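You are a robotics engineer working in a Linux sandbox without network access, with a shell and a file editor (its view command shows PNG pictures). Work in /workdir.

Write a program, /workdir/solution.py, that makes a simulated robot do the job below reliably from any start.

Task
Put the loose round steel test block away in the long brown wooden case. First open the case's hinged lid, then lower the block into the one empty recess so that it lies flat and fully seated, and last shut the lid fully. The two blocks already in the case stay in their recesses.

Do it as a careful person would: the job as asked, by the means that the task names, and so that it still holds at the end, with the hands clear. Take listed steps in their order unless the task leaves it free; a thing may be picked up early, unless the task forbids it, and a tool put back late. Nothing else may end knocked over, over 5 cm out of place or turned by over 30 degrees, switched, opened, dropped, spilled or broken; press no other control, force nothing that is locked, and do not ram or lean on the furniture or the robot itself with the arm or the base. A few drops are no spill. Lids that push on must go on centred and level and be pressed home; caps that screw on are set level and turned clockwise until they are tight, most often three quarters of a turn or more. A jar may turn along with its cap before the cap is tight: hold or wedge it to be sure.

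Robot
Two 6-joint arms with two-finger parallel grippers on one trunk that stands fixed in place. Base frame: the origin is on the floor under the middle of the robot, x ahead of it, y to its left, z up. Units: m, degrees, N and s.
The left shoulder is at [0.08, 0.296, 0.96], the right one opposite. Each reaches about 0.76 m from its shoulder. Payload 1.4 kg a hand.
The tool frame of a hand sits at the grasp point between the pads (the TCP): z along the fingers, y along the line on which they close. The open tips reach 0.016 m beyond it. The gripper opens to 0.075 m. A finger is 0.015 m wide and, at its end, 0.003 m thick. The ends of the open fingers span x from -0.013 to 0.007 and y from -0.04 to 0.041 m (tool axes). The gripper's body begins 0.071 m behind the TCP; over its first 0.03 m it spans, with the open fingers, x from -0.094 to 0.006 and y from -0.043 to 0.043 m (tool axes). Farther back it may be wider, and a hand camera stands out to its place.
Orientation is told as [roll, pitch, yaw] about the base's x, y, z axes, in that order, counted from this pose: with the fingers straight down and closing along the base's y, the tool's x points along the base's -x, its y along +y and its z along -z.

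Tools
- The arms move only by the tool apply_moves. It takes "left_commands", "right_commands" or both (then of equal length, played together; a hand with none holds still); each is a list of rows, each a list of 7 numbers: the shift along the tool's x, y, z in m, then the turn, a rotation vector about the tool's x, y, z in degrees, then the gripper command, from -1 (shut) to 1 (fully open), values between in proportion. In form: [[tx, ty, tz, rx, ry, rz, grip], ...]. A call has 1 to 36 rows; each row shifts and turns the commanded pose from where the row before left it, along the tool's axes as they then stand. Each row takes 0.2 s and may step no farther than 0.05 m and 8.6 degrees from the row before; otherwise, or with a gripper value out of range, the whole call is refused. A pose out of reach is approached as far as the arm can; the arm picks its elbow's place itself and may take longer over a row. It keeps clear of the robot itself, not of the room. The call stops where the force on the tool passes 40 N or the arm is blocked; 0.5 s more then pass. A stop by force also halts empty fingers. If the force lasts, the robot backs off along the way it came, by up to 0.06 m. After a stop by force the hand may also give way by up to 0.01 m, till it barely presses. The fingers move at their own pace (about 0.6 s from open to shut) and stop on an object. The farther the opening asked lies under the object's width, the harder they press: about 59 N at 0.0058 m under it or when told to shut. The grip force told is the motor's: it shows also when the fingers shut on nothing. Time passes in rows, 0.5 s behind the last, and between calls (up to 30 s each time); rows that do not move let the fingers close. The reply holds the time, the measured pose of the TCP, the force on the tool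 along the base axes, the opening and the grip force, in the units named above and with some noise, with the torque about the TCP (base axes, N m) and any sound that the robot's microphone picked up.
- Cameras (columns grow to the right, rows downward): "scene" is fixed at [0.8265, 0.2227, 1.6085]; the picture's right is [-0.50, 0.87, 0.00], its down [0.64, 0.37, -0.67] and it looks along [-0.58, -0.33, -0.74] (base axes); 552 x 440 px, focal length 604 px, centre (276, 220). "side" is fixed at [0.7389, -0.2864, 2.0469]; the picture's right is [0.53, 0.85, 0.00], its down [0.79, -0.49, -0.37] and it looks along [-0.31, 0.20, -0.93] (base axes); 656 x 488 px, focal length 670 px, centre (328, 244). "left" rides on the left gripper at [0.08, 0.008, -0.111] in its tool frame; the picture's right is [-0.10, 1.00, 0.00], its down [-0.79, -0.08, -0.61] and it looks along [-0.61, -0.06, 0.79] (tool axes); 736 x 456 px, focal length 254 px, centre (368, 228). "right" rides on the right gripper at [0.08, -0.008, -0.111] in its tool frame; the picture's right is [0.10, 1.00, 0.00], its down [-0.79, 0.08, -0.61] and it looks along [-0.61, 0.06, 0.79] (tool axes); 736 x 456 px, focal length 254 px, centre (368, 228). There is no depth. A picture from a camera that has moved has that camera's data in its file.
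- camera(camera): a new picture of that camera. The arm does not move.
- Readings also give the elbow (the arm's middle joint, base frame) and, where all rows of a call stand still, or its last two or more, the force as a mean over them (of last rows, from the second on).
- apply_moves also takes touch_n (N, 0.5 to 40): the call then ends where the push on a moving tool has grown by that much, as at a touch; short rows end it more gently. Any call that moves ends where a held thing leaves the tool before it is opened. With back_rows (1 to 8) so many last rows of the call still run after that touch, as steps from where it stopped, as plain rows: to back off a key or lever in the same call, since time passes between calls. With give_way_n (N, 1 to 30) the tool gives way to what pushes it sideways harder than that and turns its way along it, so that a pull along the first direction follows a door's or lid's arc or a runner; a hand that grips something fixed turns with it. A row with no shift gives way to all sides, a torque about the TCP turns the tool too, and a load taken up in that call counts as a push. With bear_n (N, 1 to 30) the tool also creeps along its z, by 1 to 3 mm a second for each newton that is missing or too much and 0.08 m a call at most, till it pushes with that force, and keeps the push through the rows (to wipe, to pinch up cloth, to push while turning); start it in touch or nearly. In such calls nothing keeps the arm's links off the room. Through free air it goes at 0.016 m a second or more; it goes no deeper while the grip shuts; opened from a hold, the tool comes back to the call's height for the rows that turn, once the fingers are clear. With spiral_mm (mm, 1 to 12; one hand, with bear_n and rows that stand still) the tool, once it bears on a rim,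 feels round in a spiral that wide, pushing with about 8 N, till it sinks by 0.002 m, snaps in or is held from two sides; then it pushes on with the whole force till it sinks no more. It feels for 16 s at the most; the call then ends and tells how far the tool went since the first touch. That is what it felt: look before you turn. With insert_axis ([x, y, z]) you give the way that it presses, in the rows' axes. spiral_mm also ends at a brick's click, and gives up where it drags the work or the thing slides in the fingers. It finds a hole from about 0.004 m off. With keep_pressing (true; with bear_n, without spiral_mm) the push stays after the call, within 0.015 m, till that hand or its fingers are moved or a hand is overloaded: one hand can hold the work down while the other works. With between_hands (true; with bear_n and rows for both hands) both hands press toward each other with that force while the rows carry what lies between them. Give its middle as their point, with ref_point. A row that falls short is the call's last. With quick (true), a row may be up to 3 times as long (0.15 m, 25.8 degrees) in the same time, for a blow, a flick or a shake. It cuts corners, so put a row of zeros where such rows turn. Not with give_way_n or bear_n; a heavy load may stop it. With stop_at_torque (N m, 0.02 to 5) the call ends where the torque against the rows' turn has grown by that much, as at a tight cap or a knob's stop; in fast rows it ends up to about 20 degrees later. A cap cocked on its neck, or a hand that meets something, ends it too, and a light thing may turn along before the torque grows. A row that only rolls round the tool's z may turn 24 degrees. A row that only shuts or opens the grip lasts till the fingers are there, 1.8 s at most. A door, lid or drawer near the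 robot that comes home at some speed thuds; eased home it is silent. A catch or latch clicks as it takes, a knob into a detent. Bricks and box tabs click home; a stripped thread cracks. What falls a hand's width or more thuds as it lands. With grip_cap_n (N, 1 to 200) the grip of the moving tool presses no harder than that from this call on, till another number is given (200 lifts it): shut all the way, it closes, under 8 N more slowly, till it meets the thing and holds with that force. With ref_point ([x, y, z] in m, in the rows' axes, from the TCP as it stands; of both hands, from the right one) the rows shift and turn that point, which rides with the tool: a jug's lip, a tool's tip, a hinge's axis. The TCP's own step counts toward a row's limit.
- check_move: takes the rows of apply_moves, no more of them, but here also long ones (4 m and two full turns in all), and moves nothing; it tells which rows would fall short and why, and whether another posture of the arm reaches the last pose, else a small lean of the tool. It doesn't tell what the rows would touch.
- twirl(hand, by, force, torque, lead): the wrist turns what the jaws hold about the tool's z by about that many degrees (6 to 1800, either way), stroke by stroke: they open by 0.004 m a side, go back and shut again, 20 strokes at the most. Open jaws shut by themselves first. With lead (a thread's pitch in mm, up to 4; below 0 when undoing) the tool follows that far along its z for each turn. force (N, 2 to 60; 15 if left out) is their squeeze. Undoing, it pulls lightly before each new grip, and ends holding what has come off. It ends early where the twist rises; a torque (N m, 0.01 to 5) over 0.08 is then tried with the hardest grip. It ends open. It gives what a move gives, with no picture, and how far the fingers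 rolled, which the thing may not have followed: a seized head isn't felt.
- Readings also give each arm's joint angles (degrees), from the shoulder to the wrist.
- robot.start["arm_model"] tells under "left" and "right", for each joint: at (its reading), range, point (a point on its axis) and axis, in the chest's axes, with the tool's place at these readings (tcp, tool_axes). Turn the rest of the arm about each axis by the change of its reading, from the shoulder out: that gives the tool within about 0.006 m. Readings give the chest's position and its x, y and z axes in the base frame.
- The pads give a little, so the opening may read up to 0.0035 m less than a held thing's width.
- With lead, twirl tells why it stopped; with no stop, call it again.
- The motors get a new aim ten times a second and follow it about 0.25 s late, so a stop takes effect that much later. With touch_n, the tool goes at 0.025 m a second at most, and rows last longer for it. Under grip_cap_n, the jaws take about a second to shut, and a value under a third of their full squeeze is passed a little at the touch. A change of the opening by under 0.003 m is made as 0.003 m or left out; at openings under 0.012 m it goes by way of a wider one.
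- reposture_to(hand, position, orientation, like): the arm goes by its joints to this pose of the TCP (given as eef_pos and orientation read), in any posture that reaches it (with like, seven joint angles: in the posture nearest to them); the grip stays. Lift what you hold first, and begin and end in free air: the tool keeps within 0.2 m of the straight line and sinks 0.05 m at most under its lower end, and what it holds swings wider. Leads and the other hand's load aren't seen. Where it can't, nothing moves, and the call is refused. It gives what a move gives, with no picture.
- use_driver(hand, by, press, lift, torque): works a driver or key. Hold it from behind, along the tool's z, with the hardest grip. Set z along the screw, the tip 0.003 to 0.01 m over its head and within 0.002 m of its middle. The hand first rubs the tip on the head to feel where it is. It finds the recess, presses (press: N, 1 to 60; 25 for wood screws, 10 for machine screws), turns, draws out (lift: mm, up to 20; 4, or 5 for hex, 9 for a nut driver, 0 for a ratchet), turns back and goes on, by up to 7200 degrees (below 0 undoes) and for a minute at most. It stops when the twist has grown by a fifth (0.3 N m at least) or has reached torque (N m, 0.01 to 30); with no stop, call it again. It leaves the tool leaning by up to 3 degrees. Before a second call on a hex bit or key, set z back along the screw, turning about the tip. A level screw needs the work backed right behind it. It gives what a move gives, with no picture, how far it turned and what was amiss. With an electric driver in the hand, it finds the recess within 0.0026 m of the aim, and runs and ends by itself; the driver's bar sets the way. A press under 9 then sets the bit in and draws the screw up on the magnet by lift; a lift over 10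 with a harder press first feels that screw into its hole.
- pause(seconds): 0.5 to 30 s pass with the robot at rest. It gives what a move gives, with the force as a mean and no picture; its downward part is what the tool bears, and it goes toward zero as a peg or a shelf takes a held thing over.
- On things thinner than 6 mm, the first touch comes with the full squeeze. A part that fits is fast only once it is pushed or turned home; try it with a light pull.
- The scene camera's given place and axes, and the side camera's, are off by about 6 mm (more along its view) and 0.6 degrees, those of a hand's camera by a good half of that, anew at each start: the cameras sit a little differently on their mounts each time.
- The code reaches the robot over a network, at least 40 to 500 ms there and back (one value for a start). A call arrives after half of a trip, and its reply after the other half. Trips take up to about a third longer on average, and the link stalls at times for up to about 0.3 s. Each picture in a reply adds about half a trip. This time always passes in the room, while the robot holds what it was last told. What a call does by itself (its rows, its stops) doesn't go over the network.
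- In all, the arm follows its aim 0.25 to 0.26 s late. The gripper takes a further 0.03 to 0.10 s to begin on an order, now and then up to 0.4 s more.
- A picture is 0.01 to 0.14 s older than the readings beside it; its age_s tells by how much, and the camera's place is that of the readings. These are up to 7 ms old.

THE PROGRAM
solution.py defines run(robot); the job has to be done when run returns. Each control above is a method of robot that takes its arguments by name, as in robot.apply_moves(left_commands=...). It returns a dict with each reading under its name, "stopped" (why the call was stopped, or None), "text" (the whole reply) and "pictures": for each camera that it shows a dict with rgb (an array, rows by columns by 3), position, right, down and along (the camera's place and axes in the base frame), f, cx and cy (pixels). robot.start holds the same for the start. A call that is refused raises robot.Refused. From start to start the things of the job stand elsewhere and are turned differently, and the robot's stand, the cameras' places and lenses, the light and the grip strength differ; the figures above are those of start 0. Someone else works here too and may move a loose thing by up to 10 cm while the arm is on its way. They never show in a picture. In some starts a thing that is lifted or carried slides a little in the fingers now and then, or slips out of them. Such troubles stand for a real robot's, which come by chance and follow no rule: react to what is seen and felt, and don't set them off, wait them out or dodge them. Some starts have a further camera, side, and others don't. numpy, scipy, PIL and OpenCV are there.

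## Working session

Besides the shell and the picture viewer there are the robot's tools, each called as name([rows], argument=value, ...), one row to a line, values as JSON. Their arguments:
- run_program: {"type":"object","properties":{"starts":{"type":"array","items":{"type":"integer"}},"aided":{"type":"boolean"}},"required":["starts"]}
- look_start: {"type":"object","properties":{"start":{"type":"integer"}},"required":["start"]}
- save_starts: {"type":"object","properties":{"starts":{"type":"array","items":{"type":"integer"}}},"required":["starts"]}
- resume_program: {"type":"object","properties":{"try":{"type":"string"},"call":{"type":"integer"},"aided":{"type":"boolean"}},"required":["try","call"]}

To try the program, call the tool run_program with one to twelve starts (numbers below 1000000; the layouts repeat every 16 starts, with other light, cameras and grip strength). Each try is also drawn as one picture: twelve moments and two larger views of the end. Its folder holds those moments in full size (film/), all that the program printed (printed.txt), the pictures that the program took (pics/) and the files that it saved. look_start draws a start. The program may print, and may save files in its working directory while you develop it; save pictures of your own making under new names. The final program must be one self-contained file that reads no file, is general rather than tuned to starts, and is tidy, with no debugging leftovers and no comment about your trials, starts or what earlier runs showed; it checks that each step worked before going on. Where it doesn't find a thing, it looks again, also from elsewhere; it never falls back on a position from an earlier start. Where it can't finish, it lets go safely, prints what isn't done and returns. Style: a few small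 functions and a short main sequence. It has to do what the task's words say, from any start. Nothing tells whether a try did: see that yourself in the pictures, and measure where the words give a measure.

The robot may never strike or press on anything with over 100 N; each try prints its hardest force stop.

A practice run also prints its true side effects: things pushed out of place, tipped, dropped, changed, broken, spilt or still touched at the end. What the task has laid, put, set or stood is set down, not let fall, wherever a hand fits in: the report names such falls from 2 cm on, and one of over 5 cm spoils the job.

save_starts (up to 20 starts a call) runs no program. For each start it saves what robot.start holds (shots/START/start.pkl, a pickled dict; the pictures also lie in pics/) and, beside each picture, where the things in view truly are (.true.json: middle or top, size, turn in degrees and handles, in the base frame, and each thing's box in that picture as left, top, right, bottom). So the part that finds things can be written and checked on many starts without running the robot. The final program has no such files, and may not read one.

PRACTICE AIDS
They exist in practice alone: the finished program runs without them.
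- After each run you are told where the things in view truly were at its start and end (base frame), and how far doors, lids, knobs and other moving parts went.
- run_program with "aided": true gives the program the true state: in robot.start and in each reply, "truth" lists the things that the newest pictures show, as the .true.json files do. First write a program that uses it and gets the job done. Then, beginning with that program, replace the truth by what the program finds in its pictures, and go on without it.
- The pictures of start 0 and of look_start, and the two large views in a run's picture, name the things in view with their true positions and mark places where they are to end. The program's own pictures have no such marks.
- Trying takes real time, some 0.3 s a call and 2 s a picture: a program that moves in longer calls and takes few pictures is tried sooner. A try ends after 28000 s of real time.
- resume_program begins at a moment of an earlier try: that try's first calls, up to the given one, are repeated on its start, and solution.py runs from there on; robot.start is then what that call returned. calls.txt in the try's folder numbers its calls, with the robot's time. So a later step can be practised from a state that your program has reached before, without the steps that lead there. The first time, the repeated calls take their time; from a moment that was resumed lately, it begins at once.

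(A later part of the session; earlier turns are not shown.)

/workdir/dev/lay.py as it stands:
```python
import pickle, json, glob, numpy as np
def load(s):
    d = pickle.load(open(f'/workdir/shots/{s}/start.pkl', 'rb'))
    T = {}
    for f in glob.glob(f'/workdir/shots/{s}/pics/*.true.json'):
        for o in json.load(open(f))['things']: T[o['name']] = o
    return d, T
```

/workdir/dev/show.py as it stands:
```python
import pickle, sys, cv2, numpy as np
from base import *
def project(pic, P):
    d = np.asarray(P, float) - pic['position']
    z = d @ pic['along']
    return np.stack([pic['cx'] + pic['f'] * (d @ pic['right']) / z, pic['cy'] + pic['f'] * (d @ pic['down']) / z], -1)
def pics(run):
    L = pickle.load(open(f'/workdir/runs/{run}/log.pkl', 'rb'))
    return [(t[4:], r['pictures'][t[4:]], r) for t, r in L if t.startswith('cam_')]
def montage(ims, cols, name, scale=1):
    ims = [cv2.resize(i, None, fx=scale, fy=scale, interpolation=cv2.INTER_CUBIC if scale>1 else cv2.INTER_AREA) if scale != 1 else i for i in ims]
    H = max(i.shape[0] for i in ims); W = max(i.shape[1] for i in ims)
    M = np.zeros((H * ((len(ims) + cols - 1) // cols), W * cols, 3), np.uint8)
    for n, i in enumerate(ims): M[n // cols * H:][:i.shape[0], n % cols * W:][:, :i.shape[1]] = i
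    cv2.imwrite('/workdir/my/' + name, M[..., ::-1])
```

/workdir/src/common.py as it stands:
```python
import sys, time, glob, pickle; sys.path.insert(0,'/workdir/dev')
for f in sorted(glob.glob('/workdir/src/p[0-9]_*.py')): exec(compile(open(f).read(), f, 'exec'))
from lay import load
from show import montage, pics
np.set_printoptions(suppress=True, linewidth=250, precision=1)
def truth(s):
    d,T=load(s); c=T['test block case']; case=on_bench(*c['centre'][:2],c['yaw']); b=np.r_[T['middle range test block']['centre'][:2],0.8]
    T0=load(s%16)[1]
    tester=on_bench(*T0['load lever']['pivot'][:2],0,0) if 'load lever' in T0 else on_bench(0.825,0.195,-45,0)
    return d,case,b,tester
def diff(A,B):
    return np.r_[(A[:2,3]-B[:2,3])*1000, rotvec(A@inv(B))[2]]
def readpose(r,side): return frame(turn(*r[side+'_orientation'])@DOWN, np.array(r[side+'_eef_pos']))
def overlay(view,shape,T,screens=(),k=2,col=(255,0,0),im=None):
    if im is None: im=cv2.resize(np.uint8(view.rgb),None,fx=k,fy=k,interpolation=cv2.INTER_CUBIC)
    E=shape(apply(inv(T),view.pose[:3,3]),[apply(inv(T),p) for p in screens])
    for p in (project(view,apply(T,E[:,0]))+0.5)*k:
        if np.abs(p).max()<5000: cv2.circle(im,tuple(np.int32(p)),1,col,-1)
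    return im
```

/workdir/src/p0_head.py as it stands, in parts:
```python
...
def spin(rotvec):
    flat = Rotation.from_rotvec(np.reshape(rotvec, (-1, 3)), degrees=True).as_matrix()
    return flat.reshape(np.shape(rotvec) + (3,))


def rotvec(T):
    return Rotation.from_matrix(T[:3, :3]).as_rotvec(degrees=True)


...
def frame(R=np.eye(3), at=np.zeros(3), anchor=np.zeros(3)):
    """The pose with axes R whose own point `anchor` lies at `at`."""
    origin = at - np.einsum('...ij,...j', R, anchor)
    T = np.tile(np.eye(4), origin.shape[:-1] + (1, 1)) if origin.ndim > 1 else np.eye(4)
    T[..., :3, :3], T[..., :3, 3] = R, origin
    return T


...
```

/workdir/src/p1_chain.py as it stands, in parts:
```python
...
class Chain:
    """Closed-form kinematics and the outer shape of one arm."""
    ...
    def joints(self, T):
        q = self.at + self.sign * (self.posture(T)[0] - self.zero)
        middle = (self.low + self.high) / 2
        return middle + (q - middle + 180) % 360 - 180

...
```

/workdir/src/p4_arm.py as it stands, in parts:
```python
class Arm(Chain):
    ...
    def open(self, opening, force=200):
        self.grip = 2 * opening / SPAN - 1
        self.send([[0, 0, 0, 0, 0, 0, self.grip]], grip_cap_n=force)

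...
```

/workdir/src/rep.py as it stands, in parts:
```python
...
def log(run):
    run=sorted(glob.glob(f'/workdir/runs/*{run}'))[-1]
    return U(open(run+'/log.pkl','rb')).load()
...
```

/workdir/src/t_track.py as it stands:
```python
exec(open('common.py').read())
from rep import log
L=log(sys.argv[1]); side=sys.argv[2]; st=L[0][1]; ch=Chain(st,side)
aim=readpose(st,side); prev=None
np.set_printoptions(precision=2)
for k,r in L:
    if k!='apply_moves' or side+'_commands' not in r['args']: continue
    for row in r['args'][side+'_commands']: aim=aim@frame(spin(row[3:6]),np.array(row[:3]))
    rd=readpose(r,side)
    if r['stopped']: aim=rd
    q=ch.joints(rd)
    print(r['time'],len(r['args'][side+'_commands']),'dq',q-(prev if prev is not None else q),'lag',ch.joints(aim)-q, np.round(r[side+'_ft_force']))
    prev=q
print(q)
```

```bash
cd /workdir/src; python3 - <<'E'
exec(open('common.py').read())
from rep import log
L=log('020_start10'); ch=Chain(L[0][1],'right'); print(ch.low,ch.high,ch.upper,ch.fore)
last=None
for k,r in L:
    if k=='apply_moves': last=r
    if k=='note' and r.startswith('  move') and 150<last['time']<400 and 'right_commands' in last['args']:
        print(last['time'],np.delete(last['right_joint angles'],2),r[:50])
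E
python3 rep.py 020_start10 q 17 18 19 22 27 31 >/dev/null
```

```text
[-148.  -88.    2.  -88.    2. -118.] [173. 118. 175.  88. 178. 118.] 0.26398297301874607 0.25230801107967143
154.9 [ 12.   54.7  57.7  48.5  49.3 -58.6]   move 4 err [-1.1 -0.3  2.1] [-0.2  0.4 -0.1] F [
157.7 [ 12.4  53.4  64.1  40.7  49.1 -57.1]   move 2 err [-0.1  0.   0.3] [ 0.2 -0.6 -0. ] F [
175.4 [ 12.1  52.3  61.7  48.3  49.  -57.4]   move 4 err [-13.9  -4.8 -31.8] [-0.7  3.2 -0. ] 
184.6 [ 12.3  50.7  63.3  50.5  49.  -57.3]   move 4 err [-14.   -2.  -22.8] [-0.7  2.3 -0.1] 
210.6 [ 11.7  51.6  61.7  51.4  49.1 -60.5]   move 4 err [-12.9  -2.2 -20.4] [-0.7  2.2 -0.3] 
244.3 [22.7 -3.5 99.7 67.6 97.3 21.6]   move 0 err [0. 0. 0.] [-0. -0.  0.] F [-3.5, -2.
272.8 [ 11.7  49.3  76.2  28.7  42.7 -56.9]   move 4 err [ -7.6  -1.6 -12.5] [0.1 0.6 0. ] F [
278.4 [ 11.5  51.7  75.8  24.5  41.4 -56.5]   move 4 err [ 1.   2.3 -1.7] [ 0.8 -1.2  0.2] F [
288.1 [ 11.5  49.1  74.7  33.7  41.7 -56.6]   move 4 err [-19.2  -3.  -25. ] [-0.5  4.1 -0.2] 
303.9 [ 10.7  45.9  80.5  30.8  44.2 -57.4]   move 4 err [-16.5  -3.  -13.7] [-0.5  2.3  0.2] 
310.6 [ 10.5  46.9  82.7  24.9  43.4 -56.6]   move 4 err [ -9.3  -1.1 -11.8] [0.4 0.5 0.4] F [
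319.1 [ 10.5  44.2  77.7  34.3  44.  -56.6]   move 4 err [-10.7  -3.  -22.9] [-0.5  2.1  0. ] 
325.8 [ 10.5  43.3  79.   35.7  44.2 -56.5]   move 4 err [ -9.4  -2.8 -19.3] [-0.5  1.8 -0.2] 
349.3 [ 13.2  36.9  96.4  11.8  58.2 -35.8]   move 4 err [ -7.2  -3.6 -13.2] [-0.6  0.9 -0.4] 
354.5 [ 12.6  39.3  97.9   4.5  56.9 -35.8]   move 4 err [ 4.3  0.9 -1.3] [ 0.5 -1.9 -0.1] F [
364.1 [ 12.6  35.7  96.4  15.7  57.2 -35.7]   move 4 err [-19.1  -5.8 -23.9] [-1.   4.1 -0.5] 
379.2 [ 11.8  49.4  73.9  39.   46.9 -60.9]   move 4 err [-17.7  -1.6 -22.6] [ 0.1  3.5 -0.1] 
385.8 [ 11.9  50.4  73.3  36.6  46.9 -61.6]   move 4 err [ -7.7   1.4 -12.2] [0.5 1.  0.5] F [
389.8 [ 11.4  47.   68.5  44.5  47.4 -62. ]   move 1 err [ -4.   -4.7 -14.2] [0.1 0.3 0.1] F [
391.9 [ 11.2  46.4  68.2  46.5  47.6 -62.1]   move 1 err [-4.8 -2.5 -5.2] [-0.3  1.  -0.2] F [
```

View /workdir/my/rep.png

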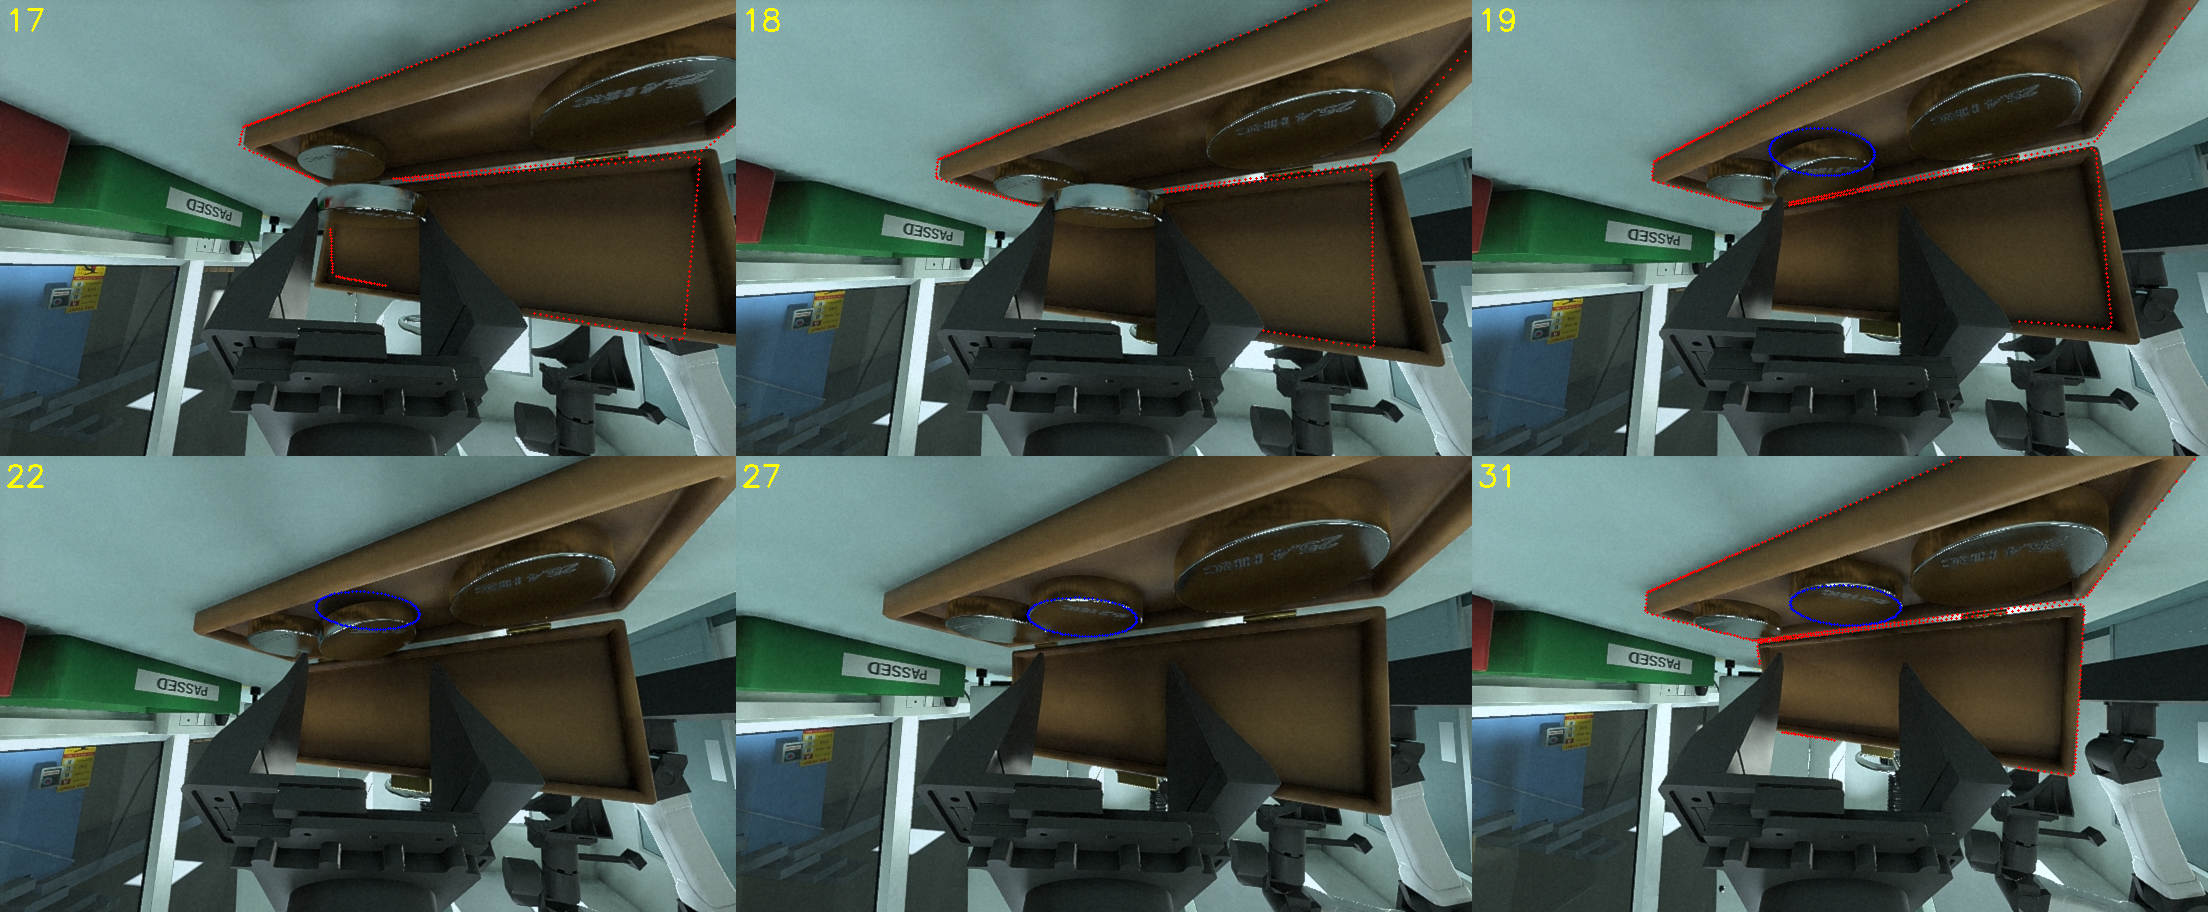

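```bash
cd /workdir/src; python3 t_track.py 020_start10 right | awk '$1>140 && $1<190 || $1>262 && $1<305' | cut -c1-140; grep -h "reach" ../runs/020_start10/calls.txt | head -3; python3 - <<'E'
exec(open('common.py').read())
from rep import log
for k,r in log('020_start10'):
    if k=='apply_moves' and 160<r['time']<178: print(r['time'],[l for l in r['text'].split('\n') if not l.startswith(('time','left_','right_','chest'))])
E
```

```text
141.7 6 dq [ 0.21 -1.35 -0.96 -1.31  0.4  -0.28] lag [ 0.34 -2.18 -1.35 -1.3   0.89 -0.13] [ 2.  3. -3.]
149.4 30 dq [-42.15  16.42 -35.94  42.43 -49.7  -70.69] lag [-0.26 -1.11  0.06 -0.63 -0.95 -0.65] [-11.  -1.  -3.]
151.6 5 dq [ 0.8  -5.81 15.57 -8.17 -0.43  2.22] lag [ 0.08 -2.41 -0.27  0.11 -0.52 -0.19] [10.  1. -4.]
152.7 2 dq [-0.04  0.09 -1.67  0.83  0.36  0.25] lag [ 0.11 -0.68 -0.6   0.77  0.14 -0.44] [ 5.  1. -2.]
153.7 2 dq [ 0.    0.3   1.05 -0.74  0.09 -0.74] lag [ 0.11 -0.81 -0.32  0.66  0.17 -0.48] [ 1.  0. -1.]
154.9 3 dq [ 0.08 -0.16 -1.1   1.58  0.17  0.51] lag [ 0.03 -2.34 -0.61  0.49  0.01 -0.03] [-10.  -2.  -4.]
156.9 3 dq [ 0.25 -0.44  4.82 -6.63 -0.22  1.25] lag [ 0.14 -2.68  0.78 -0.32 -0.48  0.2 ] [ 1. -0. -2.]
157.7 1 dq [ 0.09 -0.98  1.88 -1.37 -0.01  0.3 ] lag [ 0.16 -2.03 -0.54  1.05 -0.47  0.15] [12.  1. -4.]
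160.2 9 dq [ 0.1   1.3  -2.5   2.24 -0.09  0.32] lag [ 0.07 -0.79  0.33  0.01 -0.39 -0.17] [-6. -2. -1.]
162.6 9 dq [-0.08  0.03  0.99 -3.07 -0.36 -0.35] lag [-0.26 -0.82  2.3  -0.17  0.66 -0.7 ] [5. 0. 2.]
164.6 7 dq [-0.18 -0.8   2.13 -2.13 -0.46 -0.55] lag [-0.08  0.2   1.69  1.87  1.62 -0.15] [5. 0. 4.]
166.8 1 dq [ 0.   -0.11  0.03 -0.14 -0.02  0.08] lag [-0.08  0.31  1.65  2.01  1.63 -0.23] [-0.  0. -0.]
169.1 8 dq [ 0.16 -4.69  0.09  7.3   1.16  0.58] lag [ 0.23  2.95 -9.1   9.06  1.77  0.21] [-0. -0. -2.]
171.1 7 dq [ 0.07  2.99 -2.94  2.89 -0.16 -0.13] lag [ 0.08  3.89 -7.91  8.31  1.17 -0.23] [-8. -1.  0.]
173.0 6 dq [ 0.13 -0.84  0.41 -0.26 -0.2  -0.08] lag [ 0.01  2.9  -8.84  8.84  1.39 -0.16] [-7. -1. -2.]
175.4 9 dq [-0.41  1.16 -1.    0.97 -0.01 -0.2 ] lag [-0.15  3.62 -7.29  7.6   2.13  0.02] [-8. -1. -1.]
178.4 6 dq [-0.17 -0.87  1.49  2.16 -0.39 -0.3 ] lag [ 0.08  2.06 -7.75  8.01  2.53  0.44] [-1. -1. -2.]
180.5 7 dq [ 0.47 -0.96  0.44 -0.19  1.16  1.23] lag [ 0.12  2.88 -8.25  8.22  1.72  0.04] [11. -0. -1.]
182.8 8 dq [-0.52  1.71 -0.87  0.79 -0.95 -1.48] lag [-0.04  3.23 -6.79  7.13  1.38  0.09] [-7. -1.  0.]
184.6 6 dq [ 0.36 -1.51  0.74 -0.64  0.25  0.69] lag [ 0.22  2.58 -8.14  8.09  1.83  0.46] [ 3.  0. -3.]
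266.6 25 dq [ 14.29  69.38 -51.45 -42.49 -45.03 -55.91] lag [ 0.02  2.65 -5.52  6.7   0.95 -0.42] [-10.  -2.   0.]
268.8 5 dq [-1.37  0.36  5.81 -9.57 -3.02  0.07] lag [-0.28  2.25 -3.26  6.93  1.86 -0.15] [3. 1. 2.]
270.1 3 dq [ 0.19  0.37 -0.48  0.43  1.64  0.01] lag [ 0.01  1.96 -4.56  7.28  1.59 -0.14] [-7. -1.  0.]
271.3 3 dq [-0.07 -0.17  0.47 -0.51 -0.38 -0.08] lag [ 0.12  0.29 -4.51  7.23  0.66 -0.09] [-1.  0. -1.]
272.8 4 dq [-0.04 -0.5   0.7  -0.69 -0.62  0.09] lag [ 0.18  0.56 -5.26  7.95  0.87 -0.06] [-1.  0. -2.]
275.0 5 dq [-0.49  1.94  0.19 -3.   -2.02  0.13] lag [-0.04  2.46 -3.32  6.12  2.2  -0.2 ] [-8. -2.  6.]
276.3 3 dq [ 0.18  0.31 -0.49  0.1   0.52  0.52] lag [ 0.33  2.82 -2.67  7.36  3.55 -0.61] [-10.  -2.   4.]
277.3 2 dq [ 0.02 -0.    0.27 -1.19  0.02 -0.23] lag [ 0.3   3.21 -2.87  7.76  4.35 -1.39] [-6. -2.  6.]
278.4 2 dq [ 0.1   0.15 -0.32 -0.09  0.23 -0.03] lag [ 0.2   3.28 -2.5   7.82  4.93 -1.61] [-4. -2.  6.]
279.5 1 dq [-0.01 -0.02  0.17  0.08 -0.2   0.24] lag [ 0.2   3.3  -2.67  7.73  5.13 -1.85] [-3. -2.  6.]
281.8 8 dq [ 0.44 -1.48 -1.23  7.1   3.32 -1.36] lag [-0.07  0.42 -5.94  7.83  2.14 -0.79] [ 0.  1. -4.]
283.6 6 dq [-0.69 -1.18  0.38  1.19 -0.82  0.73] lag [-0.15  0.19 -6.62  6.86 -0.07 -0.19] [ 8.  1. -6.]
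285.6 7 dq [ 0.26 -0.54 -0.18  0.49 -1.42 -0.18] lag [ 0.12  0.45 -6.51  6.4  -0.39  0.17] [ 2. -0. -5.]
288.1 9 dq [-0.04  0.7  -0.3   0.35 -0.55  0.52] lag [ 0.12  1.35 -5.88  5.87 -0.15  0.  ] [-5.  1. -2.]
296.4 35 dq [-2.11 -1.05  0.54  1.64 -0.83 -3.03] lag [ 0.24  1.15 -4.64  5.25  0.76  0.18] [ 0. -0. -1.]
298.1 2 dq [ 1.39 -1.39  5.05 -5.07  3.29  2.76] lag [ 0.23 -0.51 -5.57  6.26  0.76  0.03] [ 0. -0. -4.]
299.8 5 dq [ 0.12 -0.35 -0.44  0.7   0.18 -0.31] lag [ 0.13 -0.26 -6.05  6.53  0.58 -0.29] [ 5.  0. -6.]
301.8 7 dq [-0.32  0.3   0.96 -0.71  0.05  0.39] lag [-0.12  0.95 -5.83  6.34 -0.11 -0.04] [-9.  0. -2.]
303.9 7 dq [ 0.14 -0.91  0.09  0.13 -0.22 -0.48] lag [ 0.25  0.32 -6.21  6.35 -0.08 -0.28] [-9. -0. -3.]
160.2 ["right joints allow a turn about the tool's z of: [180.0, -60.0]"]
162.6 ["right joints allow a turn about the tool's z of: [180.0, -60.0]"]
164.6 ["right joints allow a turn about the tool's z of: [180.0, -60.0]"]
166.8 ["right hand out of reach, approached as far as the arm can: row 1 (row 1: the arm can't take that pose from this posture; short by 0.0 m and 3.0 degrees)", "right joints allow a turn about the tool's z of: [180.0, -60.0]"]
169.1 ["right joints allow a turn about the tool's z of: [180.0, -60.0]"]
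171.1 ["right joints allow a turn about the tool's z of: [180.0, -60.0]"]
173.0 ["right joints allow a turn about the tool's z of: [180.0, -60.0]"]
175.4 ["right joints allow a turn about the tool's z of: [180.0, -60.0]"]
```

```bash
cd /workdir/src; cat > t_cart.py <<'E'
exec(open('common.py').read())
from rep import log
L=log(sys.argv[1]); side=sys.argv[2]; t0,t1=map(float,sys.argv[3:5]); st=L[0][1]; ch=Chain(st,side)
aim=readpose(st,side)
for k,r in L:
    if k!='apply_moves' or side+'_commands' not in r['args']: continue
    for row in r['args'][side+'_commands']: aim=aim@frame(spin(row[3:6]),np.array(row[:3]))
    rd=readpose(r,side)
    if r['stopped']: aim=rd
    if t0<r['time']<t1: print(r['time'],len(r['args'][side+'_commands']),'read',rd[:3,3]*1000,'aim-read',(aim-rd)[:3,3]*1000,rotvec(aim@inv(rd)),np.round(r[side+'_ft_force']),'reach' in r['text'],ch.joints(rd)-np.delete(r[side+'_joint angles'],2))
E
python3 t_cart.py 020_start10 right 150 200;  python3 t_cart.py 019_start2 left 130 160; python3 t_cart.py 020_start15 right 90 135
```

```text
151.6 5 read [ 566.9 -109.4  850.5] aim-read [ 4.1  2.9 23.8] [ 1.  -2.5  0.4] [10.  1. -4.] False [-0.  -0.  -0.1  0.  -0.1  0.1]
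152.7 2 read [ 571.3 -109.7  857.2] aim-read [1.  0.8 8.5] [-0.1 -0.8  0.4] [ 5.  1. -2.] False [ 0.   0.1 -0.  -0.1  0.   0. ]
153.7 2 read [ 569.5 -110.5  849.5] aim-read [0.6 0.6 8.2] [-0.1 -0.8  0.4] [ 1.  0. -1.] False [ 0.   0.1 -0.2  0.1 -0.  -0. ]
154.9 3 read [ 568.3 -110.3  855.1] aim-read [ 4.4  1.2 24. ] [ 0.5 -2.4  0.1] [-10.  -2.  -4.] False [ 0.   0.  -0.1  0.1  0.1  0. ]
156.9 3 read [ 570.  -106.5  840.3] aim-read [ 1.4  3.1 21.1] [ 0.9 -1.9  0.2] [ 1. -0. -2.] False [-0.   0.1 -0.3  0.2  0.  -0.1]
157.7 1 read [ 567.7 -106.   840.6] aim-read [ 1.2  3.1 20.8] [ 0.8 -1.3  0.2] [12.  1. -4.] False [-0.  -0.1  0.2 -0.1  0.   0. ]
160.2 9 read [ 567.8 -104.7  839.9] aim-read [-0.5  1.5  5.9] [ 0.4 -0.5  0.3] [-6. -2. -1.] False [ 0.1  0.  -0.1  0.1  0.   0.1]
162.6 9 read [ 574.6 -103.1  838.1] aim-read [-6.5 -5.9 -5.6] [-1.   0.7 -0. ] [5. 0. 2.] False [-0.   0.  -0.1  0.   0.1  0. ]
164.6 7 read [ 574.5 -103.8  836.9] aim-read [-13.5  -8.  -14.9] [-2.3  3.3 -0.6] [5. 0. 4.] False [ 0.   0.  -0.2  0.1 -0.1 -0. ]
166.8 1 read [ 575.  -103.6  837.9] aim-read [-14.   -8.2 -15.9] [-2.4  3.4 -0.5] [-0.  0. -0.] True [ 0.   0.  -0.1  0.1  0.   0. ]
169.1 8 read [ 556.5 -109.   870. ] aim-read [ 1.7 -2.2 11.4] [-2.2  2.6 -0.5] [-0. -0. -2.] False [ 0.1  0.  -0.2  0.2  0.1  0. ]
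171.1 7 read [ 553.8 -108.6  856.7] aim-read [-2.5 -3.1 -1.5] [-2.   3.8 -0.1] [-8. -1.  0.] False [ 0.   0.   0.  -0.1  0.   0.1]
173.0 6 read [ 553.8 -106.9  862.5] aim-read [ 1.5 -3.4 11.2] [-1.9  2.4 -0.3] [-7. -1. -2.] False [-0.   0.1 -0.1 -0.   0.   0. ]
175.4 9 read [ 554.2 -110.7  856.7] aim-read [-0.7 -7.2 -3. ] [-2.8  3.4 -0.7] [-8. -1. -1.] False [ 0.1  0.  -0.2  0.1 -0.   0. ]
178.4 6 read [ 541.2 -114.1  855.7] aim-read [ 1.7 -5.5 12.7] [-2.9  2.1 -0.9] [-1. -1. -2.] False [-0.   0.2 -0.3  0.2 -0.1 -0.1]
180.5 7 read [ 540.2 -112.8  860.4] aim-read [ 1.2 -3.3  9.1] [-2.2  2.4 -0.3] [11. -0. -1.] False [ 0.1 -0.   0.1 -0.2  0.1  0.1]
182.8 8 read [ 540.1 -115.5  850.8] aim-read [-1.4 -4.4  0.1] [-2.1  3.3 -0.4] [-7. -1.  0.] False [ 0.   0.   0.1 -0.1  0.   0.1]
184.6 6 read [ 540.4 -112.6  860.2] aim-read [ 1.2 -2.6 11.1] [-2.3  2.4 -0.6] [ 3.  0. -3.] False [-0.  -0.   0.  -0.   0.1  0.1]
191.2 26 read [ 188.8 -297.6  984.1] aim-read [ 1.   3.8 29.6] [-2.8  3.9 -0.8] [4. 2. 3.] False [ 0.   0.1 -0.1  0.  -0.1  0. ]
195.5 1 read [ 188.4 -297.4  983.6] aim-read [ 1.4  3.6 30.1] [-2.8  3.8 -0.7] [2. 1. 1.] False [ 0.1  0.1 -0.   0.   0.   0. ]
132.7 13 read [ 491.9 -121.6  820. ] aim-read [ 6.4 -7.7 13.2] [-2.5 -2.  -0.2] [-1.  2. -1.] False [ 0.   0.  -0.   0.   0.1 -0. ]
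136.0 12 read [ 494.8 -120.   819.3] aim-read [ 9. -8. 26.] [-3.1 -3.1 -0.3] [ 9. -7. -2.] False [ 0.  0.  0. -0.  0.  0.]
138.3 1 read [ 493.6 -120.5  817.9] aim-read [10.2 -7.5 27.4] [-3.4 -3.2 -0.2] [-1. -0.  0.] True [ 0.1  0.  -0.1  0.   0.   0. ]
140.8 8 read [ 502.5 -129.1  888.7] aim-read [-2.8  4.4 25.6] [-3.8 -3.6 -0.3] [ 2. -2.  0.] True [-0.   0.1 -0.2  0.1 -0.1 -0. ]
149.0 26 read [202.1 310.  984.1] aim-read [ -9.4  10.6 -23. ] [-3.  -2.4 -0. ] [ 3. -1.  2.] False [-0.   0.   0.1 -0.1  0.   0.1]
90.9 26 read [569.4  20.4 847.5] aim-read [11.   6.4 17.1] [ 1.8 -3.2  0.3] [-9. -5. -3.] False [ 0.   0.1  0.   0.  -0.   0. ]
92.7 3 read [572.   25.9 844.3] aim-read [13.6  8.8 31.9] [ 2.7 -4.7 -0.4] [14.  8. -3.] False [ 0.1  0.  -0.   0.   0.   0. ]
93.9 3 read [576.6  24.1 849. ] aim-read [11.6  6.1 16.4] [ 2.  -3.3 -0.4] [ 4.  4. -2.] False [ 0.  -0.   0.   0.   0.   0.1]
95.2 3 read [574.1  28.1 844.1] aim-read [10.7  8.7 30.7] [ 2.5 -3.9 -0.1] [12.  8. -3.] False [ 0.  -0.1  0.1 -0.1  0.  -0. ]
96.4 3 read [573.6  23.3 843.4] aim-read [12.6  5.5 20.7] [ 1.6 -3.4 -0.5] [-5. -4. -4.] False [ 0.1 -0.   0.1 -0.  -0.  -0. ]
98.0 2 read [576.4  26.2 839.6] aim-read [ 8.5  7.4 10.5] [ 1.4 -2.9  0.2] [-6. -4.  0.] False [-0.  -0.   0.  -0.1 -0.1 -0. ]
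99.0 2 read [572.7  26.1 828.4] aim-read [ 9.2  8.8 15.1] [ 2.2 -2.8  0.1] [-0. -1. -2.] False [ 0.1  0.   0.  -0.   0.   0. ]
100.2 3 read [574.3  24.3 831.5] aim-read [14.1  9.1 37.2] [ 3.3 -4.5 -0.2] [-4. -3. -6.] False [ 0.  -0.  -0.  -0.  -0.1 -0. ]
101.3 2 read [573.8  26.9 833. ] aim-read [12.1 10.4 33.6] [ 2.9 -4.3  0.1] [-1. -0. -4.] False [ 0.  -0.   0.1  0.1  0.   0. ]
103.7 9 read [576.9  27.7 835.5] aim-read [11.1  7.7 15.3] [ 1.7 -3.4  0.1] [-8. -5. -1.] False [ 0.  -0.1  0.  -0.   0.1  0. ]
105.4 1 read [573.3  25.3 827.1] aim-read [14.7 10.1 23.7] [ 2.3 -4.4 -0.1] [-3. -3. -1.] True [-0.   0.   0.  -0.  -0.1 -0. ]
107.6 8 read [586.7  33.7 904.3] aim-read [-1.8  0.7 10.5] [ 2.6 -4.6 -0.1] [ 6.  3. -1.] False [ 0.1 -0.1 -0.   0.   0.   0. ]
108.4 7 read [592.8  38.  928.3] aim-read [-6.4 -2.6 -9.4] [ 1.9 -3.5 -0.2] [-4. -3.  1.] True [-0.  -0.2  0.4 -0.2 -0.1 -0. ]
110.4 7 read [567.2  22.1 869.5] aim-read [3.9 3.2 7. ] [ 3.4 -5.7 -0.2] [-2. -1. -0.] False [ 0.1 -0.1  0.3 -0.2  0.1  0. ]
111.8 4 read [576.4  26.1 878.9] aim-read [ 0.6  0.7 -2.4] [ 2.8 -5.  -0.2] [-1. -1. -0.] False [-0.  -0.1  0.1 -0.1 -0.  -0. ]
119.2 25 read [ 199.2 -306.1  988.5] aim-read [-10.1  -3.4 -47.5] [ 2.9 -4.6  0.1] [2. 1. 2.] False [ 0.  -0.   0.1  0.  -0.  -0. ]
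122.9 1 read [ 198.6 -306.2  988.1] aim-read [ -9.5  -3.3 -47.1] [ 3.  -4.7  0.2] [2. 1. 0.] False [ 0.   0.  -0.   0.1  0.1  0.1]
129.4 25 read [571.7  15.6 873.9] aim-read [ 3.2  3.4 -2.7] [ 2.8 -5.1 -0.3] [-7. -5. -1.] False [-0.   0.1 -0.1  0.  -0.  -0. ]
131.6 5 read [566.4  23.3 846.1] aim-read [ 2.1  1.9 -9.6] [ 1.9 -4.4 -0.3] [-5. -4.  2.] False [ 0.  -0.  -0.   0.1 -0.1  0. ]
132.6 2 read [566.   20.5 844. ] aim-read [ 0.7  1.5 -9.3] [ 1.7 -4.1  0.2] [-10.  -6.   0.] False [ 0.   0.  -0.   0.1 -0.  -0. ]
133.8 3 read [565.6  22.7 844.4] aim-read [4.2 4.5 9.1] [ 3.5 -5.7  0.3] [ 0. -0. -2.] False [ 0.  -0.   0.1 -0.1  0.  -0. ]
```

```bash
cd /workdir/src; cat > t_reach.py <<'E'
exec(open('common.py').read())
from rep import log
import itertools,re
for run in sorted(glob.glob('/workdir/runs/0[12]*_start*')):
  try: L=log(run.split('/')[-1]); st=L[0][1]; assert L[0][0]=='start'
  except Exception: continue
  for side in ('left','right'):
    calls=[r for k,r in L if k=='apply_moves' and side+'_commands' in r['args']]
    ev=[i for i,r in enumerate(calls) if 'out of reach' in r['text']]
    if not ev: continue
    ch=Chain(st,side); res=[]
    ev=ev[:3]; later=[i for i,r in enumerate(calls) if i>ev[-1] and ('out of reach' in r['text'] or r['stopped'])]
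    for H in itertools.product(range(4),repeat=len(ev)):
        aim=readpose(st,side); errs=[]
        for i,r in enumerate(calls[:later[0] if later else None]):
            for row in r['args'][side+'_commands']: aim=aim@frame(spin(row[3:6]),np.array(row[:3]))
            rd=readpose(r,side)
            if r['stopped']: aim=rd.copy()
            if i in ev:
                h=H[ev.index(i)]
                if h&1: aim[:3,:3]=rd[:3,:3]
                if h&2: aim[:3,3]=rd[:3,3]
            elif i>ev[0]: errs.append(np.abs(ch.joints(aim)-ch.joints(rd)).max())
        res.append((round(float(np.mean(errs)),1) if errs else 0,H))
    print(run.split('/')[-1],side,[(len(calls[i]['args'][side+'_commands']),re.findall(r'row (\d+): the arm (.{9}).*?short by (\S+) m and (\S+)',calls[i]['text'])) for i in ev],sorted(res)[:3])
E
python3 t_reach.py
```

```text
018_start2 left [(1, [('1', "can't tak", '0.0', '6.0')]), (7, [('5', 'is stretc', '0.007', '0.0')])] [(3.7, (0, 3)), (3.7, (1, 3)), (3.7, (2, 3))]
019_start2 left [(1, [('1', "can't tak", '0.0', '5.0')]), (8, [('7', 'is stretc', '0.009', '0.0')])] [(0.9, (0, 3)), (0.9, (1, 3)), (0.9, (2, 3))]
020_start10 right [(1, [('1', "can't tak", '0.0', '3.0')]), (1, [('1', "can't tak", '0.0', '3.0')])] [(2.5, (1, 1)), (2.8, (1, 0)), (2.9, (1, 3))]
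020_start15 right [(1, [('1', "can't tak", '0.0', '4.0')]), (7, [('1', 'is stretc', '0.009', '1.0')])] [(1.7, (1, 0)), (1.9, (1, 3)), (2.3, (0, 3))]
```

```bash
cd /workdir/src; cat > t_home.py <<'E'
exec(open('common.py').read())
from rep import log
for run in sys.argv[1:]:
  L=log(run); st=L[0][1]
  for side in ('left','right'):
    calls=[r for k,r in L if k=='apply_moves' and side+'_commands' in r['args']]
    aim=readpose(st,side); ch=Chain(st,side); g=1
    for i,r in enumerate(calls):
        rows=r['args'][side+'_commands']
        for row in rows: aim=aim@frame(spin(row[3:6]),np.array(row[:3]))
        rd=readpose(r,side)
        if r['stopped']: aim=rd.copy(); print('   stop')
        rel=g<0<rows[-1][6]; g=rows[-1][6]
        if len(calls)>3 and (rel or rd[0,3]<0.26 and len(rows)>1): print(run,side,r['time'],'REL ' if rel else 'home',(aim-rd)[:3,3]*1000,rotvec(aim@inv(rd)),ch.joints(aim)-ch.joints(rd),'reach' in r['text'])
E
python3 t_home.py 020_start1 020_start12 020_start15 020_start10
```

```text
020_start1 right 3.3 home [-0.7 -1.1 -1.7] [-0.1 -0.4  0.3] [ 0.  -0.5  0.7 -0.4  0.2 -0.3] False
020_start1 right 5.9 home [ 0.5 -0.2 -1.4] [0.1 0.1 0.3] [-0.1  0.1  0.3 -0.3 -0.1 -0.4] False
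020_start1 right 53.3 REL  [ 1.4 -0.1 -7.1] [-0.4  0.7  0.5] [-0.2  1.  -0.7  0.4 -0.5 -0.4] False
020_start1 right 63.3 home [-3.7  0.5 -1.8] [0.4 0.4 0.1] [-0.2 -0.5  0.8  0.1 -0.4 -0.3] False
020_start1 right 114.2 REL  [5.4 0.6 8.9] [ 0.8 -1.7 -0.8] [-0.1 -0.5 -0.3 -0.8  0.8  0.5] False
020_start1 right 126.8 home [-4.5  1.5 -0.7] [ 0.4  0.5 -0.1] [ 0.1 -0.5  0.5  0.5 -0.4  0.2] False
020_start1 right 165.1 REL  [-3.8 -1.1 -6.7] [-0.2  0.7 -0.3] [ 0.1  0.4  0.6 -0.2  0.1  0.5] False
020_start1 right 175.3 home [-4.9  0.2 -1.7] [ 0.4  0.3 -0.2] [-0.4 -0.8  0.9  0.2 -0.4 -0.2] False
020_start12 right 3.5 home [-1.1  0.2 -0.3] [ 0.5  0.1 -0.1] [-0.1 -0.4  0.3 -0.2 -0.4 -0. ] False
020_start12 right 7.0 home [-1.1 -1.1 -0.3] [0.3 0.6 0.1] [-0.5  0.3  0.   0.3 -0.2 -0.6] False
020_start12 right 61.3 REL  [ 0.7  1.8 -6.1] [0.  0.7 0.1] [ 0.   1.2 -1.1  0.5 -0.3  0.2] False
020_start12 right 72.3 home [-2.6 -1.   1. ] [-0.1  0.4 -0.4] [-0.3 -0.1 -0.1  0.7  0.1  0.1] False
020_start12 right 123.6 REL  [5.1 1.3 8.8] [ 0.4 -1.5 -0.3] [-0.  -0.5 -0.3 -0.7  0.5 -0.2] False
020_start12 right 136.6 home [-3.7 -0.1 -0.5] [0.3 0.4 0.4] [-0.2 -0.5  0.5  0.3 -0.3 -0.5] False
020_start12 right 183.3 REL  [-5.3  1.7 -8. ] [0.  0.8 0.6] [ 0.3  0.6  0.8 -0.8 -0.5  0.1] False
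020_start12 right 194.2 home [-2.  -2.9 -0.5] [-0.2  0.2 -0.3] [-0.8 -0.3  0.4  0.2  0.1 -0.4] False
020_start15 right 3.2 home [-1.9  1.5 -1.1] [ 0.5 -0.  -0.3] [ 0.3 -0.5  0.6 -0.4 -0.4  0.6] False
020_start15 right 6.2 home [-1.6  0.8 -1.3] [0.4 0.4 0.1] [-0.1 -0.   0.4  0.  -0.4 -0.2] False
020_start15 right 53.7 REL  [-1.   3.2 -8.6] [-0.3  0.5  0.3] [ 0.3  1.1 -0.6  0.  -0.   0. ] False
020_start15 right 63.3 home [-3.2 -0.5  0.1] [-0.3  0.5 -0.4] [-0.1 -0.2  0.3  0.5  0.2  0.4] False
020_start15 right 105.4 REL  [14.7 10.1 23.7] [ 2.3 -4.4 -0.1] [ 0.2 -0.9 -1.4 -2.7  0.5 -0.1] True
020_start15 right 119.2 home [-10.1  -3.4 -47.5] [ 2.9 -4.6  0.1] [ -4.3  -6.8  14.2 -11.9  -3.2  -4.3] False
020_start15 right 168.6 REL  [7.8 3.2 8.3] [ 2.8 -6.1 -0.1] [  0.1  -4.1   9.6 -12.2   0.8  -0.5] False
020_start15 right 179.9 home [-10.   -2.9 -47.4] [ 2.9 -4.7  0.2] [ -4.   -6.9  14.2 -11.8  -3.1  -4.2] False
020_start15 right 219.4 REL  [  6.6   5.1 -11.4] [ 2.8 -4.8  0.3] [  0.    0.2   5.7 -11.5  -0.5   0. ] False
020_start15 right 229.4 home [ -9.9  -5.1 -47.6] [ 2.1 -4.5 -0.4] [ -3.7  -6.5  14.2 -12.1  -2.1  -3.3] False
020_start10 left 8.3 home [-0.4 -0.2 -0.5] [-0.2 -0.1 -0.1] [-0.1 -0.2  0.2 -0.2 -0.2 -0.2] False
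020_start10 left 9.9 home [ 1.8 -0.3  1.4] [-0.4  0.   0.2] [-0.3  0.5 -0.6  0.2 -0.4 -0.1] False
020_start10 left 97.6 home [-2.1  0.2  0.8] [-0.6  0.4  0.3] [-0.6 -0.  -0.1  0.6 -0.6 -0.4] False
020_start10 left 234.3 home [-0.8  0.7  0.9] [-0.9  0.4  0.2] [-1.1  0.2 -0.3  0.5 -0.9 -0.8] False
020_start10 right 3.2 home [-0.3 -1.1 -2.2] [-0.2 -0.3 -0. ] [ 0.  -0.4  0.7 -0.5  0.3  0. ] False
020_start10 right 5.6 home [-0.3 -1.5 -1.9] [ 0.2  0.4 -0. ] [-0.6  0.3  0.3 -0.2 -0.2 -0.6] False
   stop
020_start10 right 50.5 REL  [ 0.7  1.  -2. ] [0.3 0.  0.2] [-0.  -0.1  0.4 -0.8 -0.2 -0.3] False
020_start10 right 56.9 home [-6.6 -3.   6.3] [-0.9  0.8 -0.5] [-0.1 -0.6 -0.9  2.3  0.9  0.4] False
020_start10 right 81.0 home [-7.1 -2.2  7.3] [-0.9  0.9 -0.1] [ 0.1 -0.6 -1.1  2.6  0.9  0.2] False
020_start10 right 114.2 home [-6.3 -0.6  8.8] [-1.   1.   0.1] [ 0.8 -0.3 -1.6  2.9  1.   0.7] False
020_start10 right 166.8 REL  [-14.   -8.2 -15.9] [-2.4  3.4 -0.5] [-0.1  0.3  1.7  2.   1.6 -0.2] True
020_start10 right 191.2 home [ 1.   3.8 29.6] [-2.8  3.9 -0.8] [ 3.4  4.2 -8.7  8.3  2.5  4.4] False
020_start10 right 217.2 home [ 1.3  3.7 29.9] [-2.7  3.6 -0.9] [ 3.2  4.1 -8.7  8.3  2.3  4.2] False
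020_start10 right 250.9 home [ 1.3  5.1 29.8] [-1.9  3.8 -0.2] [ 3.2  4.3 -8.8  8.3  1.6  3.5] False
020_start10 right 312.1 REL  [-2.1 -8.4 -2.4] [-2.9  3.9 -0.9] [-0.2  1.9 -5.   7.8  2.3 -0.4] False
020_start10 right 332.1 home [ 2.5  4.8 29.8] [-2.7  3.8 -0.8] [ 3.9  4.8 -9.1  8.   2.6  4.8] False
020_start10 right 387.6 REL  [ -6.9 -12.  -10.9] [-5.1  4.1 -1.3] [ 0.1  2.1 -3.7  6.5  4.4  0.2] True
020_start10 right 398.3 home [ 2.5 18.  42.5] [-5.4  4.8 -2. ] [  9.8   6.7 -13.2  11.8   4.9  12. ] False
020_start10 right 446.6 REL  [ 1.8 -3.4  5.3] [-4.   2.5 -1.2] [ 0.7  1.9 -6.6  7.5  3.9  0.7] False
020_start10 right 458.0 home [ 1.3 18.2 42.6] [-5.8  4.5 -1.8] [ 10.3   6.3 -13.   11.8   5.4  12.2] False
020_start10 right 503.3 REL  [-19.5  -9.8 -22.7] [-6.   7.8 -1.6] [ 0.9  6.4 -8.4  9.9  4.5  2.4] False
020_start10 right 514.4 home [ 4.1 19.2 42.5] [-5.4  4.4 -2.1] [  9.7   6.6 -13.2  11.7   4.5  12.1] False
```

```bash
cd /workdir/src; python3 rep.py 020_start15 | grep -v 'brass\|plan_' | cut -c1-120 | sed -n '19,36p'; python3 rep.py 020_start6 | grep -v 'brass\|plan_' | cut -c1-120 | sed -n '17,100p'; python3 rep.py 020_start6 q 9 14 15 16 19 23 24 25 26 >/dev/null
```

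```text
 fit#9 block 1.00 n96 [ -5.6 -10.   -6. ] [-1.5  2.7 -0. ]
  move 2 err [0.9 0.4 0.2] [-0.1 -0.1  0.1] F [0.1, 1.0, 2.8]
 fit#10 block 0.98 n96 [-0.6 -0.4  0.6] [-0.2 -0.2 -0. ]
  move 1 err [-1.2  0.3 -0.2] [0.1 0.  0.1] F [1.8, 0.1, 1.9]
  grip 0.0631 51.2
  move 2 err [-0.2  1.8  1.2] [0.2 0.2 0.2] F [2.3, 1.2, -4.3]
 fit#11 case 0.86 n314 [2.6 2.1 1.9] [ 0.6 -0.4 -2.2]
  move 4 err [-0.8 -2.1 -2.6] [-0.2  0.4 -0.3] F [-4.6, -4.3, -3.5]
 fit#12 case 0.86 n322 [0.1 0.2 0.2] [-0.  -0.  -0.1]
  move 4 err [-0.6  1.3 -0.1] [ 0.4 -0.1  0.1] F [-0.8, -0.4, -4.3]
   !! 105.4 None ["right hand out of reach, approached as far as the arm can: row 1 (row 1: the arm can't take that pose
  grip 0.0711 0.0
   !! 108.4 None ['right hand out of reach, approached as far as the arm can: row 1 (row 1: the arm is stretched; short 
  move 5 err [ 1.9  0.5 -2.3] [-0.   0.7  0. ] F [-0.6, -0.7, -0.1]
 fit#13 case 0.88 n439 [-0.4 -0.9 -0.1] [0.3 0.1 0.3]
 fit#13 block 0.91 n96 [-5.9 -5.1 -0.6] [ 0.3 -0.7 -0. ]
seated False [-2.1 -8.5  0. ]
  move 0 err [0. 0. 0.] [-0.  0.  0.] F [-0.6, -0.7, -0.1]
find_block [380.3   1.8   0. ] 0.92
  grip 0.0747 0.1
 fit#9 block 0.66 n89 [ 17.4 -19.1  35.1] [-1.3 -1.7 -0.2]
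TROUBLE the block does not show as expected
  move 0 err [ 0.   0.  -8.6] [0. 0. 0.] F [2.2, 1.3, 1.8]
find_case [595.  -65.8 -30. ] 105.0 0.77
find_block [405.4 -68.5   0. ] 0.94
  grip 0.0747 0.0
 fit#12 block 0.96 n96 [ 6.8  6.3 -1.1] [3.2 1.6 0. ]
  move 2 err [0.9 0.3 0.5] [ 0.  -0.1 -0.1] F [-0.5, 1.3, 2.3]
 fit#13 block 0.97 n96 [-0.  -0.8  0. ] [-0.1 -0.1 -0. ]
  move 3 err [-0.9  1.  -0.4] [ 0.1 -0.1  0.2] F [0.1, 0.4, 1.6]
  grip 0.063 52.1
  move 2 err [-0.1  1.3  0.1] [0.  0.5 0.1] F [-1.0, -1.4, -5.8]
 fit#14 case 0.83 n342 [-0.3 -5.4  2.3] [ 0.1 -0.3 -2.6]
  move 3 err [ 0.6 -0.4 -0.4] [-0.1 -0.1  0.1] F [-6.8, -3.1, -4.1]
 fit#15 case 0.84 n336 [0.  0.4 0.8] [-0.  -0.1 -0. ]
  move 4 err [ 0.1  0.3 -0.6] [ 0.4 -0.1 -0.1] F [1.4, 0.2, -1.7]
  grip 0.0705 0.0
  move 2 err [1.  0.6 2.6] [ 0.4 -0.1 -0.1] F [-1.5, -1.0, 2.5]
 fit#16 case 0.72 n452 [-2.  -0.7 -2. ] [ 0.7 -0.6 -0.3]
 fit#16 block 0.81 n96 [ 0.2 -3.  -1.5] [ 0.1 -0.4  0. ]
seated False [ 0.6 -4.5  0. ]
  move 0 err [0. 0. 0.] [ 0. -0. -0.] F [-1.5, -1.0, 2.5]
find_case [593.5 -66.  -31.3] 105.0 0.7
find_block [593.4 -70.8   0. ] 0.93
  grip 0.0747 0.1
 fit#19 block 0.73 n96 [8.8 3.5 0.9] [ 1.4 -4.4  0. ]
TROUBLE the block does not show as expected
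  move 0 err [0. 0. 0.] [ 0. -0. -0.] F [-6.6, -2.3, -0.6]
find_case [593.5 -66.  -31.3] 105.0 0.7
find_block [593.4 -70.8   0. ] 0.85
  grip 0.0747 0.1
 fit#22 block 0.75 n96 [4.7 1.4 3.5] [ 1.7 -3.7 -0. ]
  move 4 err [0.5 0.3 1. ] [ 0.2 -0.4  0.1] F [3.4, 2.3, -0.8]
 fit#23 block 0.70 n96 [ 1.3 -1.   1. ] [ 0.8 -0.5 -0. ]
  move 3 err [-0.7 -1.2 -0.7] [ 0.2 -0.  -0. ] F [5.7, 2.3, -1.8]
  grip 0.0621 51.8
  move 2 err [ 0.5 -3.2 -0. ] [-0.7  0.2 -0.4] F [-5.7, -1.6, -5.3]
 fit#24 case 0.77 n438 [ 6.8  1.2 -4. ] [ 0.9  5.  -1.4]
  move 1 err [ 0.3 -0.3  0.6] [ 0.  -0.1 -0. ] F [-5.0, -1.6, -2.1]
 fit#25 case 0.82 n344 [ 1.1 -2.2  0.2] [-0.1  0.4 -0.1]
  move 4 err [-0.6  0.4 -0.8] [-0.   0.1 -0. ] F [3.1, 2.3, -4.7]
  grip 0.0711 0.0
  move 2 err [ 0.  -0.9 -0.7] [-0.1  0.2 -0.1] F [-0.4, 0.5, 1.3]
 fit#26 case 0.91 n447 [-0.6 -1.3 -1.1] [ 0.2 -0.   0.1]
 fit#26 block 0.85 n96 [8.2 4.8 0. ] [-1.2  0.  -0. ]
seated False [4.4 8.6 0. ]
  move 0 err [0. 0. 0.] [-0. -0. -0.] F [-0.4, 0.5, 1.3]
find_case [595.  -65.8 -30. ] 105.0 0.72
find_block [601.4 -70.8   0. ] 0.86
  grip 0.075 0.0
 fit#29 block 0.83 n96 [ 5.9 10.3  2.6] [ 0.9  1.4 -0. ]
  move 4 err [ 0.   1.6 -0.8] [-0.  -0.3  0.2] F [5.6, 1.7, -0.9]
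 fit#30 block 0.89 n96 [ 0.2 -0.1 -0.2] [ 0.4 -0.2 -0. ]
  move 4 err [-0.9  1.3 -0.4] [-0.2  0.3  0.1] F [-10.5, -5.3, 1.0]
  grip 0.0633 52.0
  move 2 err [ 1.  -1.3 -0.9] [-0.3 -0.   0.1] F [-2.1, 0.1, -5.2]
   !! 239.3 stopped in row 6 (right hand): the held thing left the tool; the commanded pose is now the measured one ['st
TROUBLE stopped in row 6 (right hand): the held thing left the tool; the commanded pose is now the measured one
  grip 0.0498 0.1
  move 0 err [0. 0. 0.] [ 0. -0. -0.] F [-1.5, -0.6, -1.0]
find_case [595.  -65.8 -30. ] 105.0 0.71
find_block [603.5 -62.9   0. ] 0.82
  grip 0.075 0.1
 fit#33 block 0.90 n96 [1.1 2.4 1. ] [ 1.8  1.1 -0. ]
  move 1 err [-0.1 -0.   1.4] [-0.  -0.4  0.1] F [0.1, 0.5, 1.7]
 fit#34 block 0.82 n96 [-0.6 -3.2  0.1] [ 0.3  0.3 -0. ]
  move 1 err [ 1.  -0.3 -0.6] [-0.   0.   0.1] F [0.0, 0.5, 1.8]
  grip 0.063 51.4
  move 2 err [-1.1 -3.  -1.1] [-0.5  0.4  0.2] F [-1.6, 0.6, -5.7]
 fit#35 case 0.81 n344 [5.6 2.5 0.3] [ 1.  -0.1 -2.3]
  move 4 err [ 0.1  0.8 -0.7] [ 0.1 -0.4  0.1] F [3.8, 2.1, -4.1]
 fit#36 case 0.83 n339 [ 0.5 -0.4  1.2] [ 0.1 -0.2  0. ]
  move 4 err [-0.  -1.  -0.8] [ 0.  -0.2  0.1] F [5.9, 2.7, -4.7]
  grip 0.0711 0.1
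  move 1 err [ 2.8  2.3 11.3] [ 0.7 -1.2  0.4] F [6.3, 2.4, -2.4]
 fit#37 case 0.76 n459 [ 0.  -2.3 -0.4] [0.1 0.3 0.3]
 fit#37 block 0.88 n96 [ 0.2  2.7 -0.3] [ 0.2  0.  -0. ]
seated True [-1.4  2.   0. ]
  move 0 err [0. 0. 0.] [ 0. -0. -0.] F [6.3, 2.4, -2.4]
find_case [595.  -65.8 -30. ] 105.0 0.71
  grip 0.0501 0.1
 fit#40 case 0.99 n571 [ 5.5 -2.3  2.6] [ 1.7  2.5 -1.7]
```

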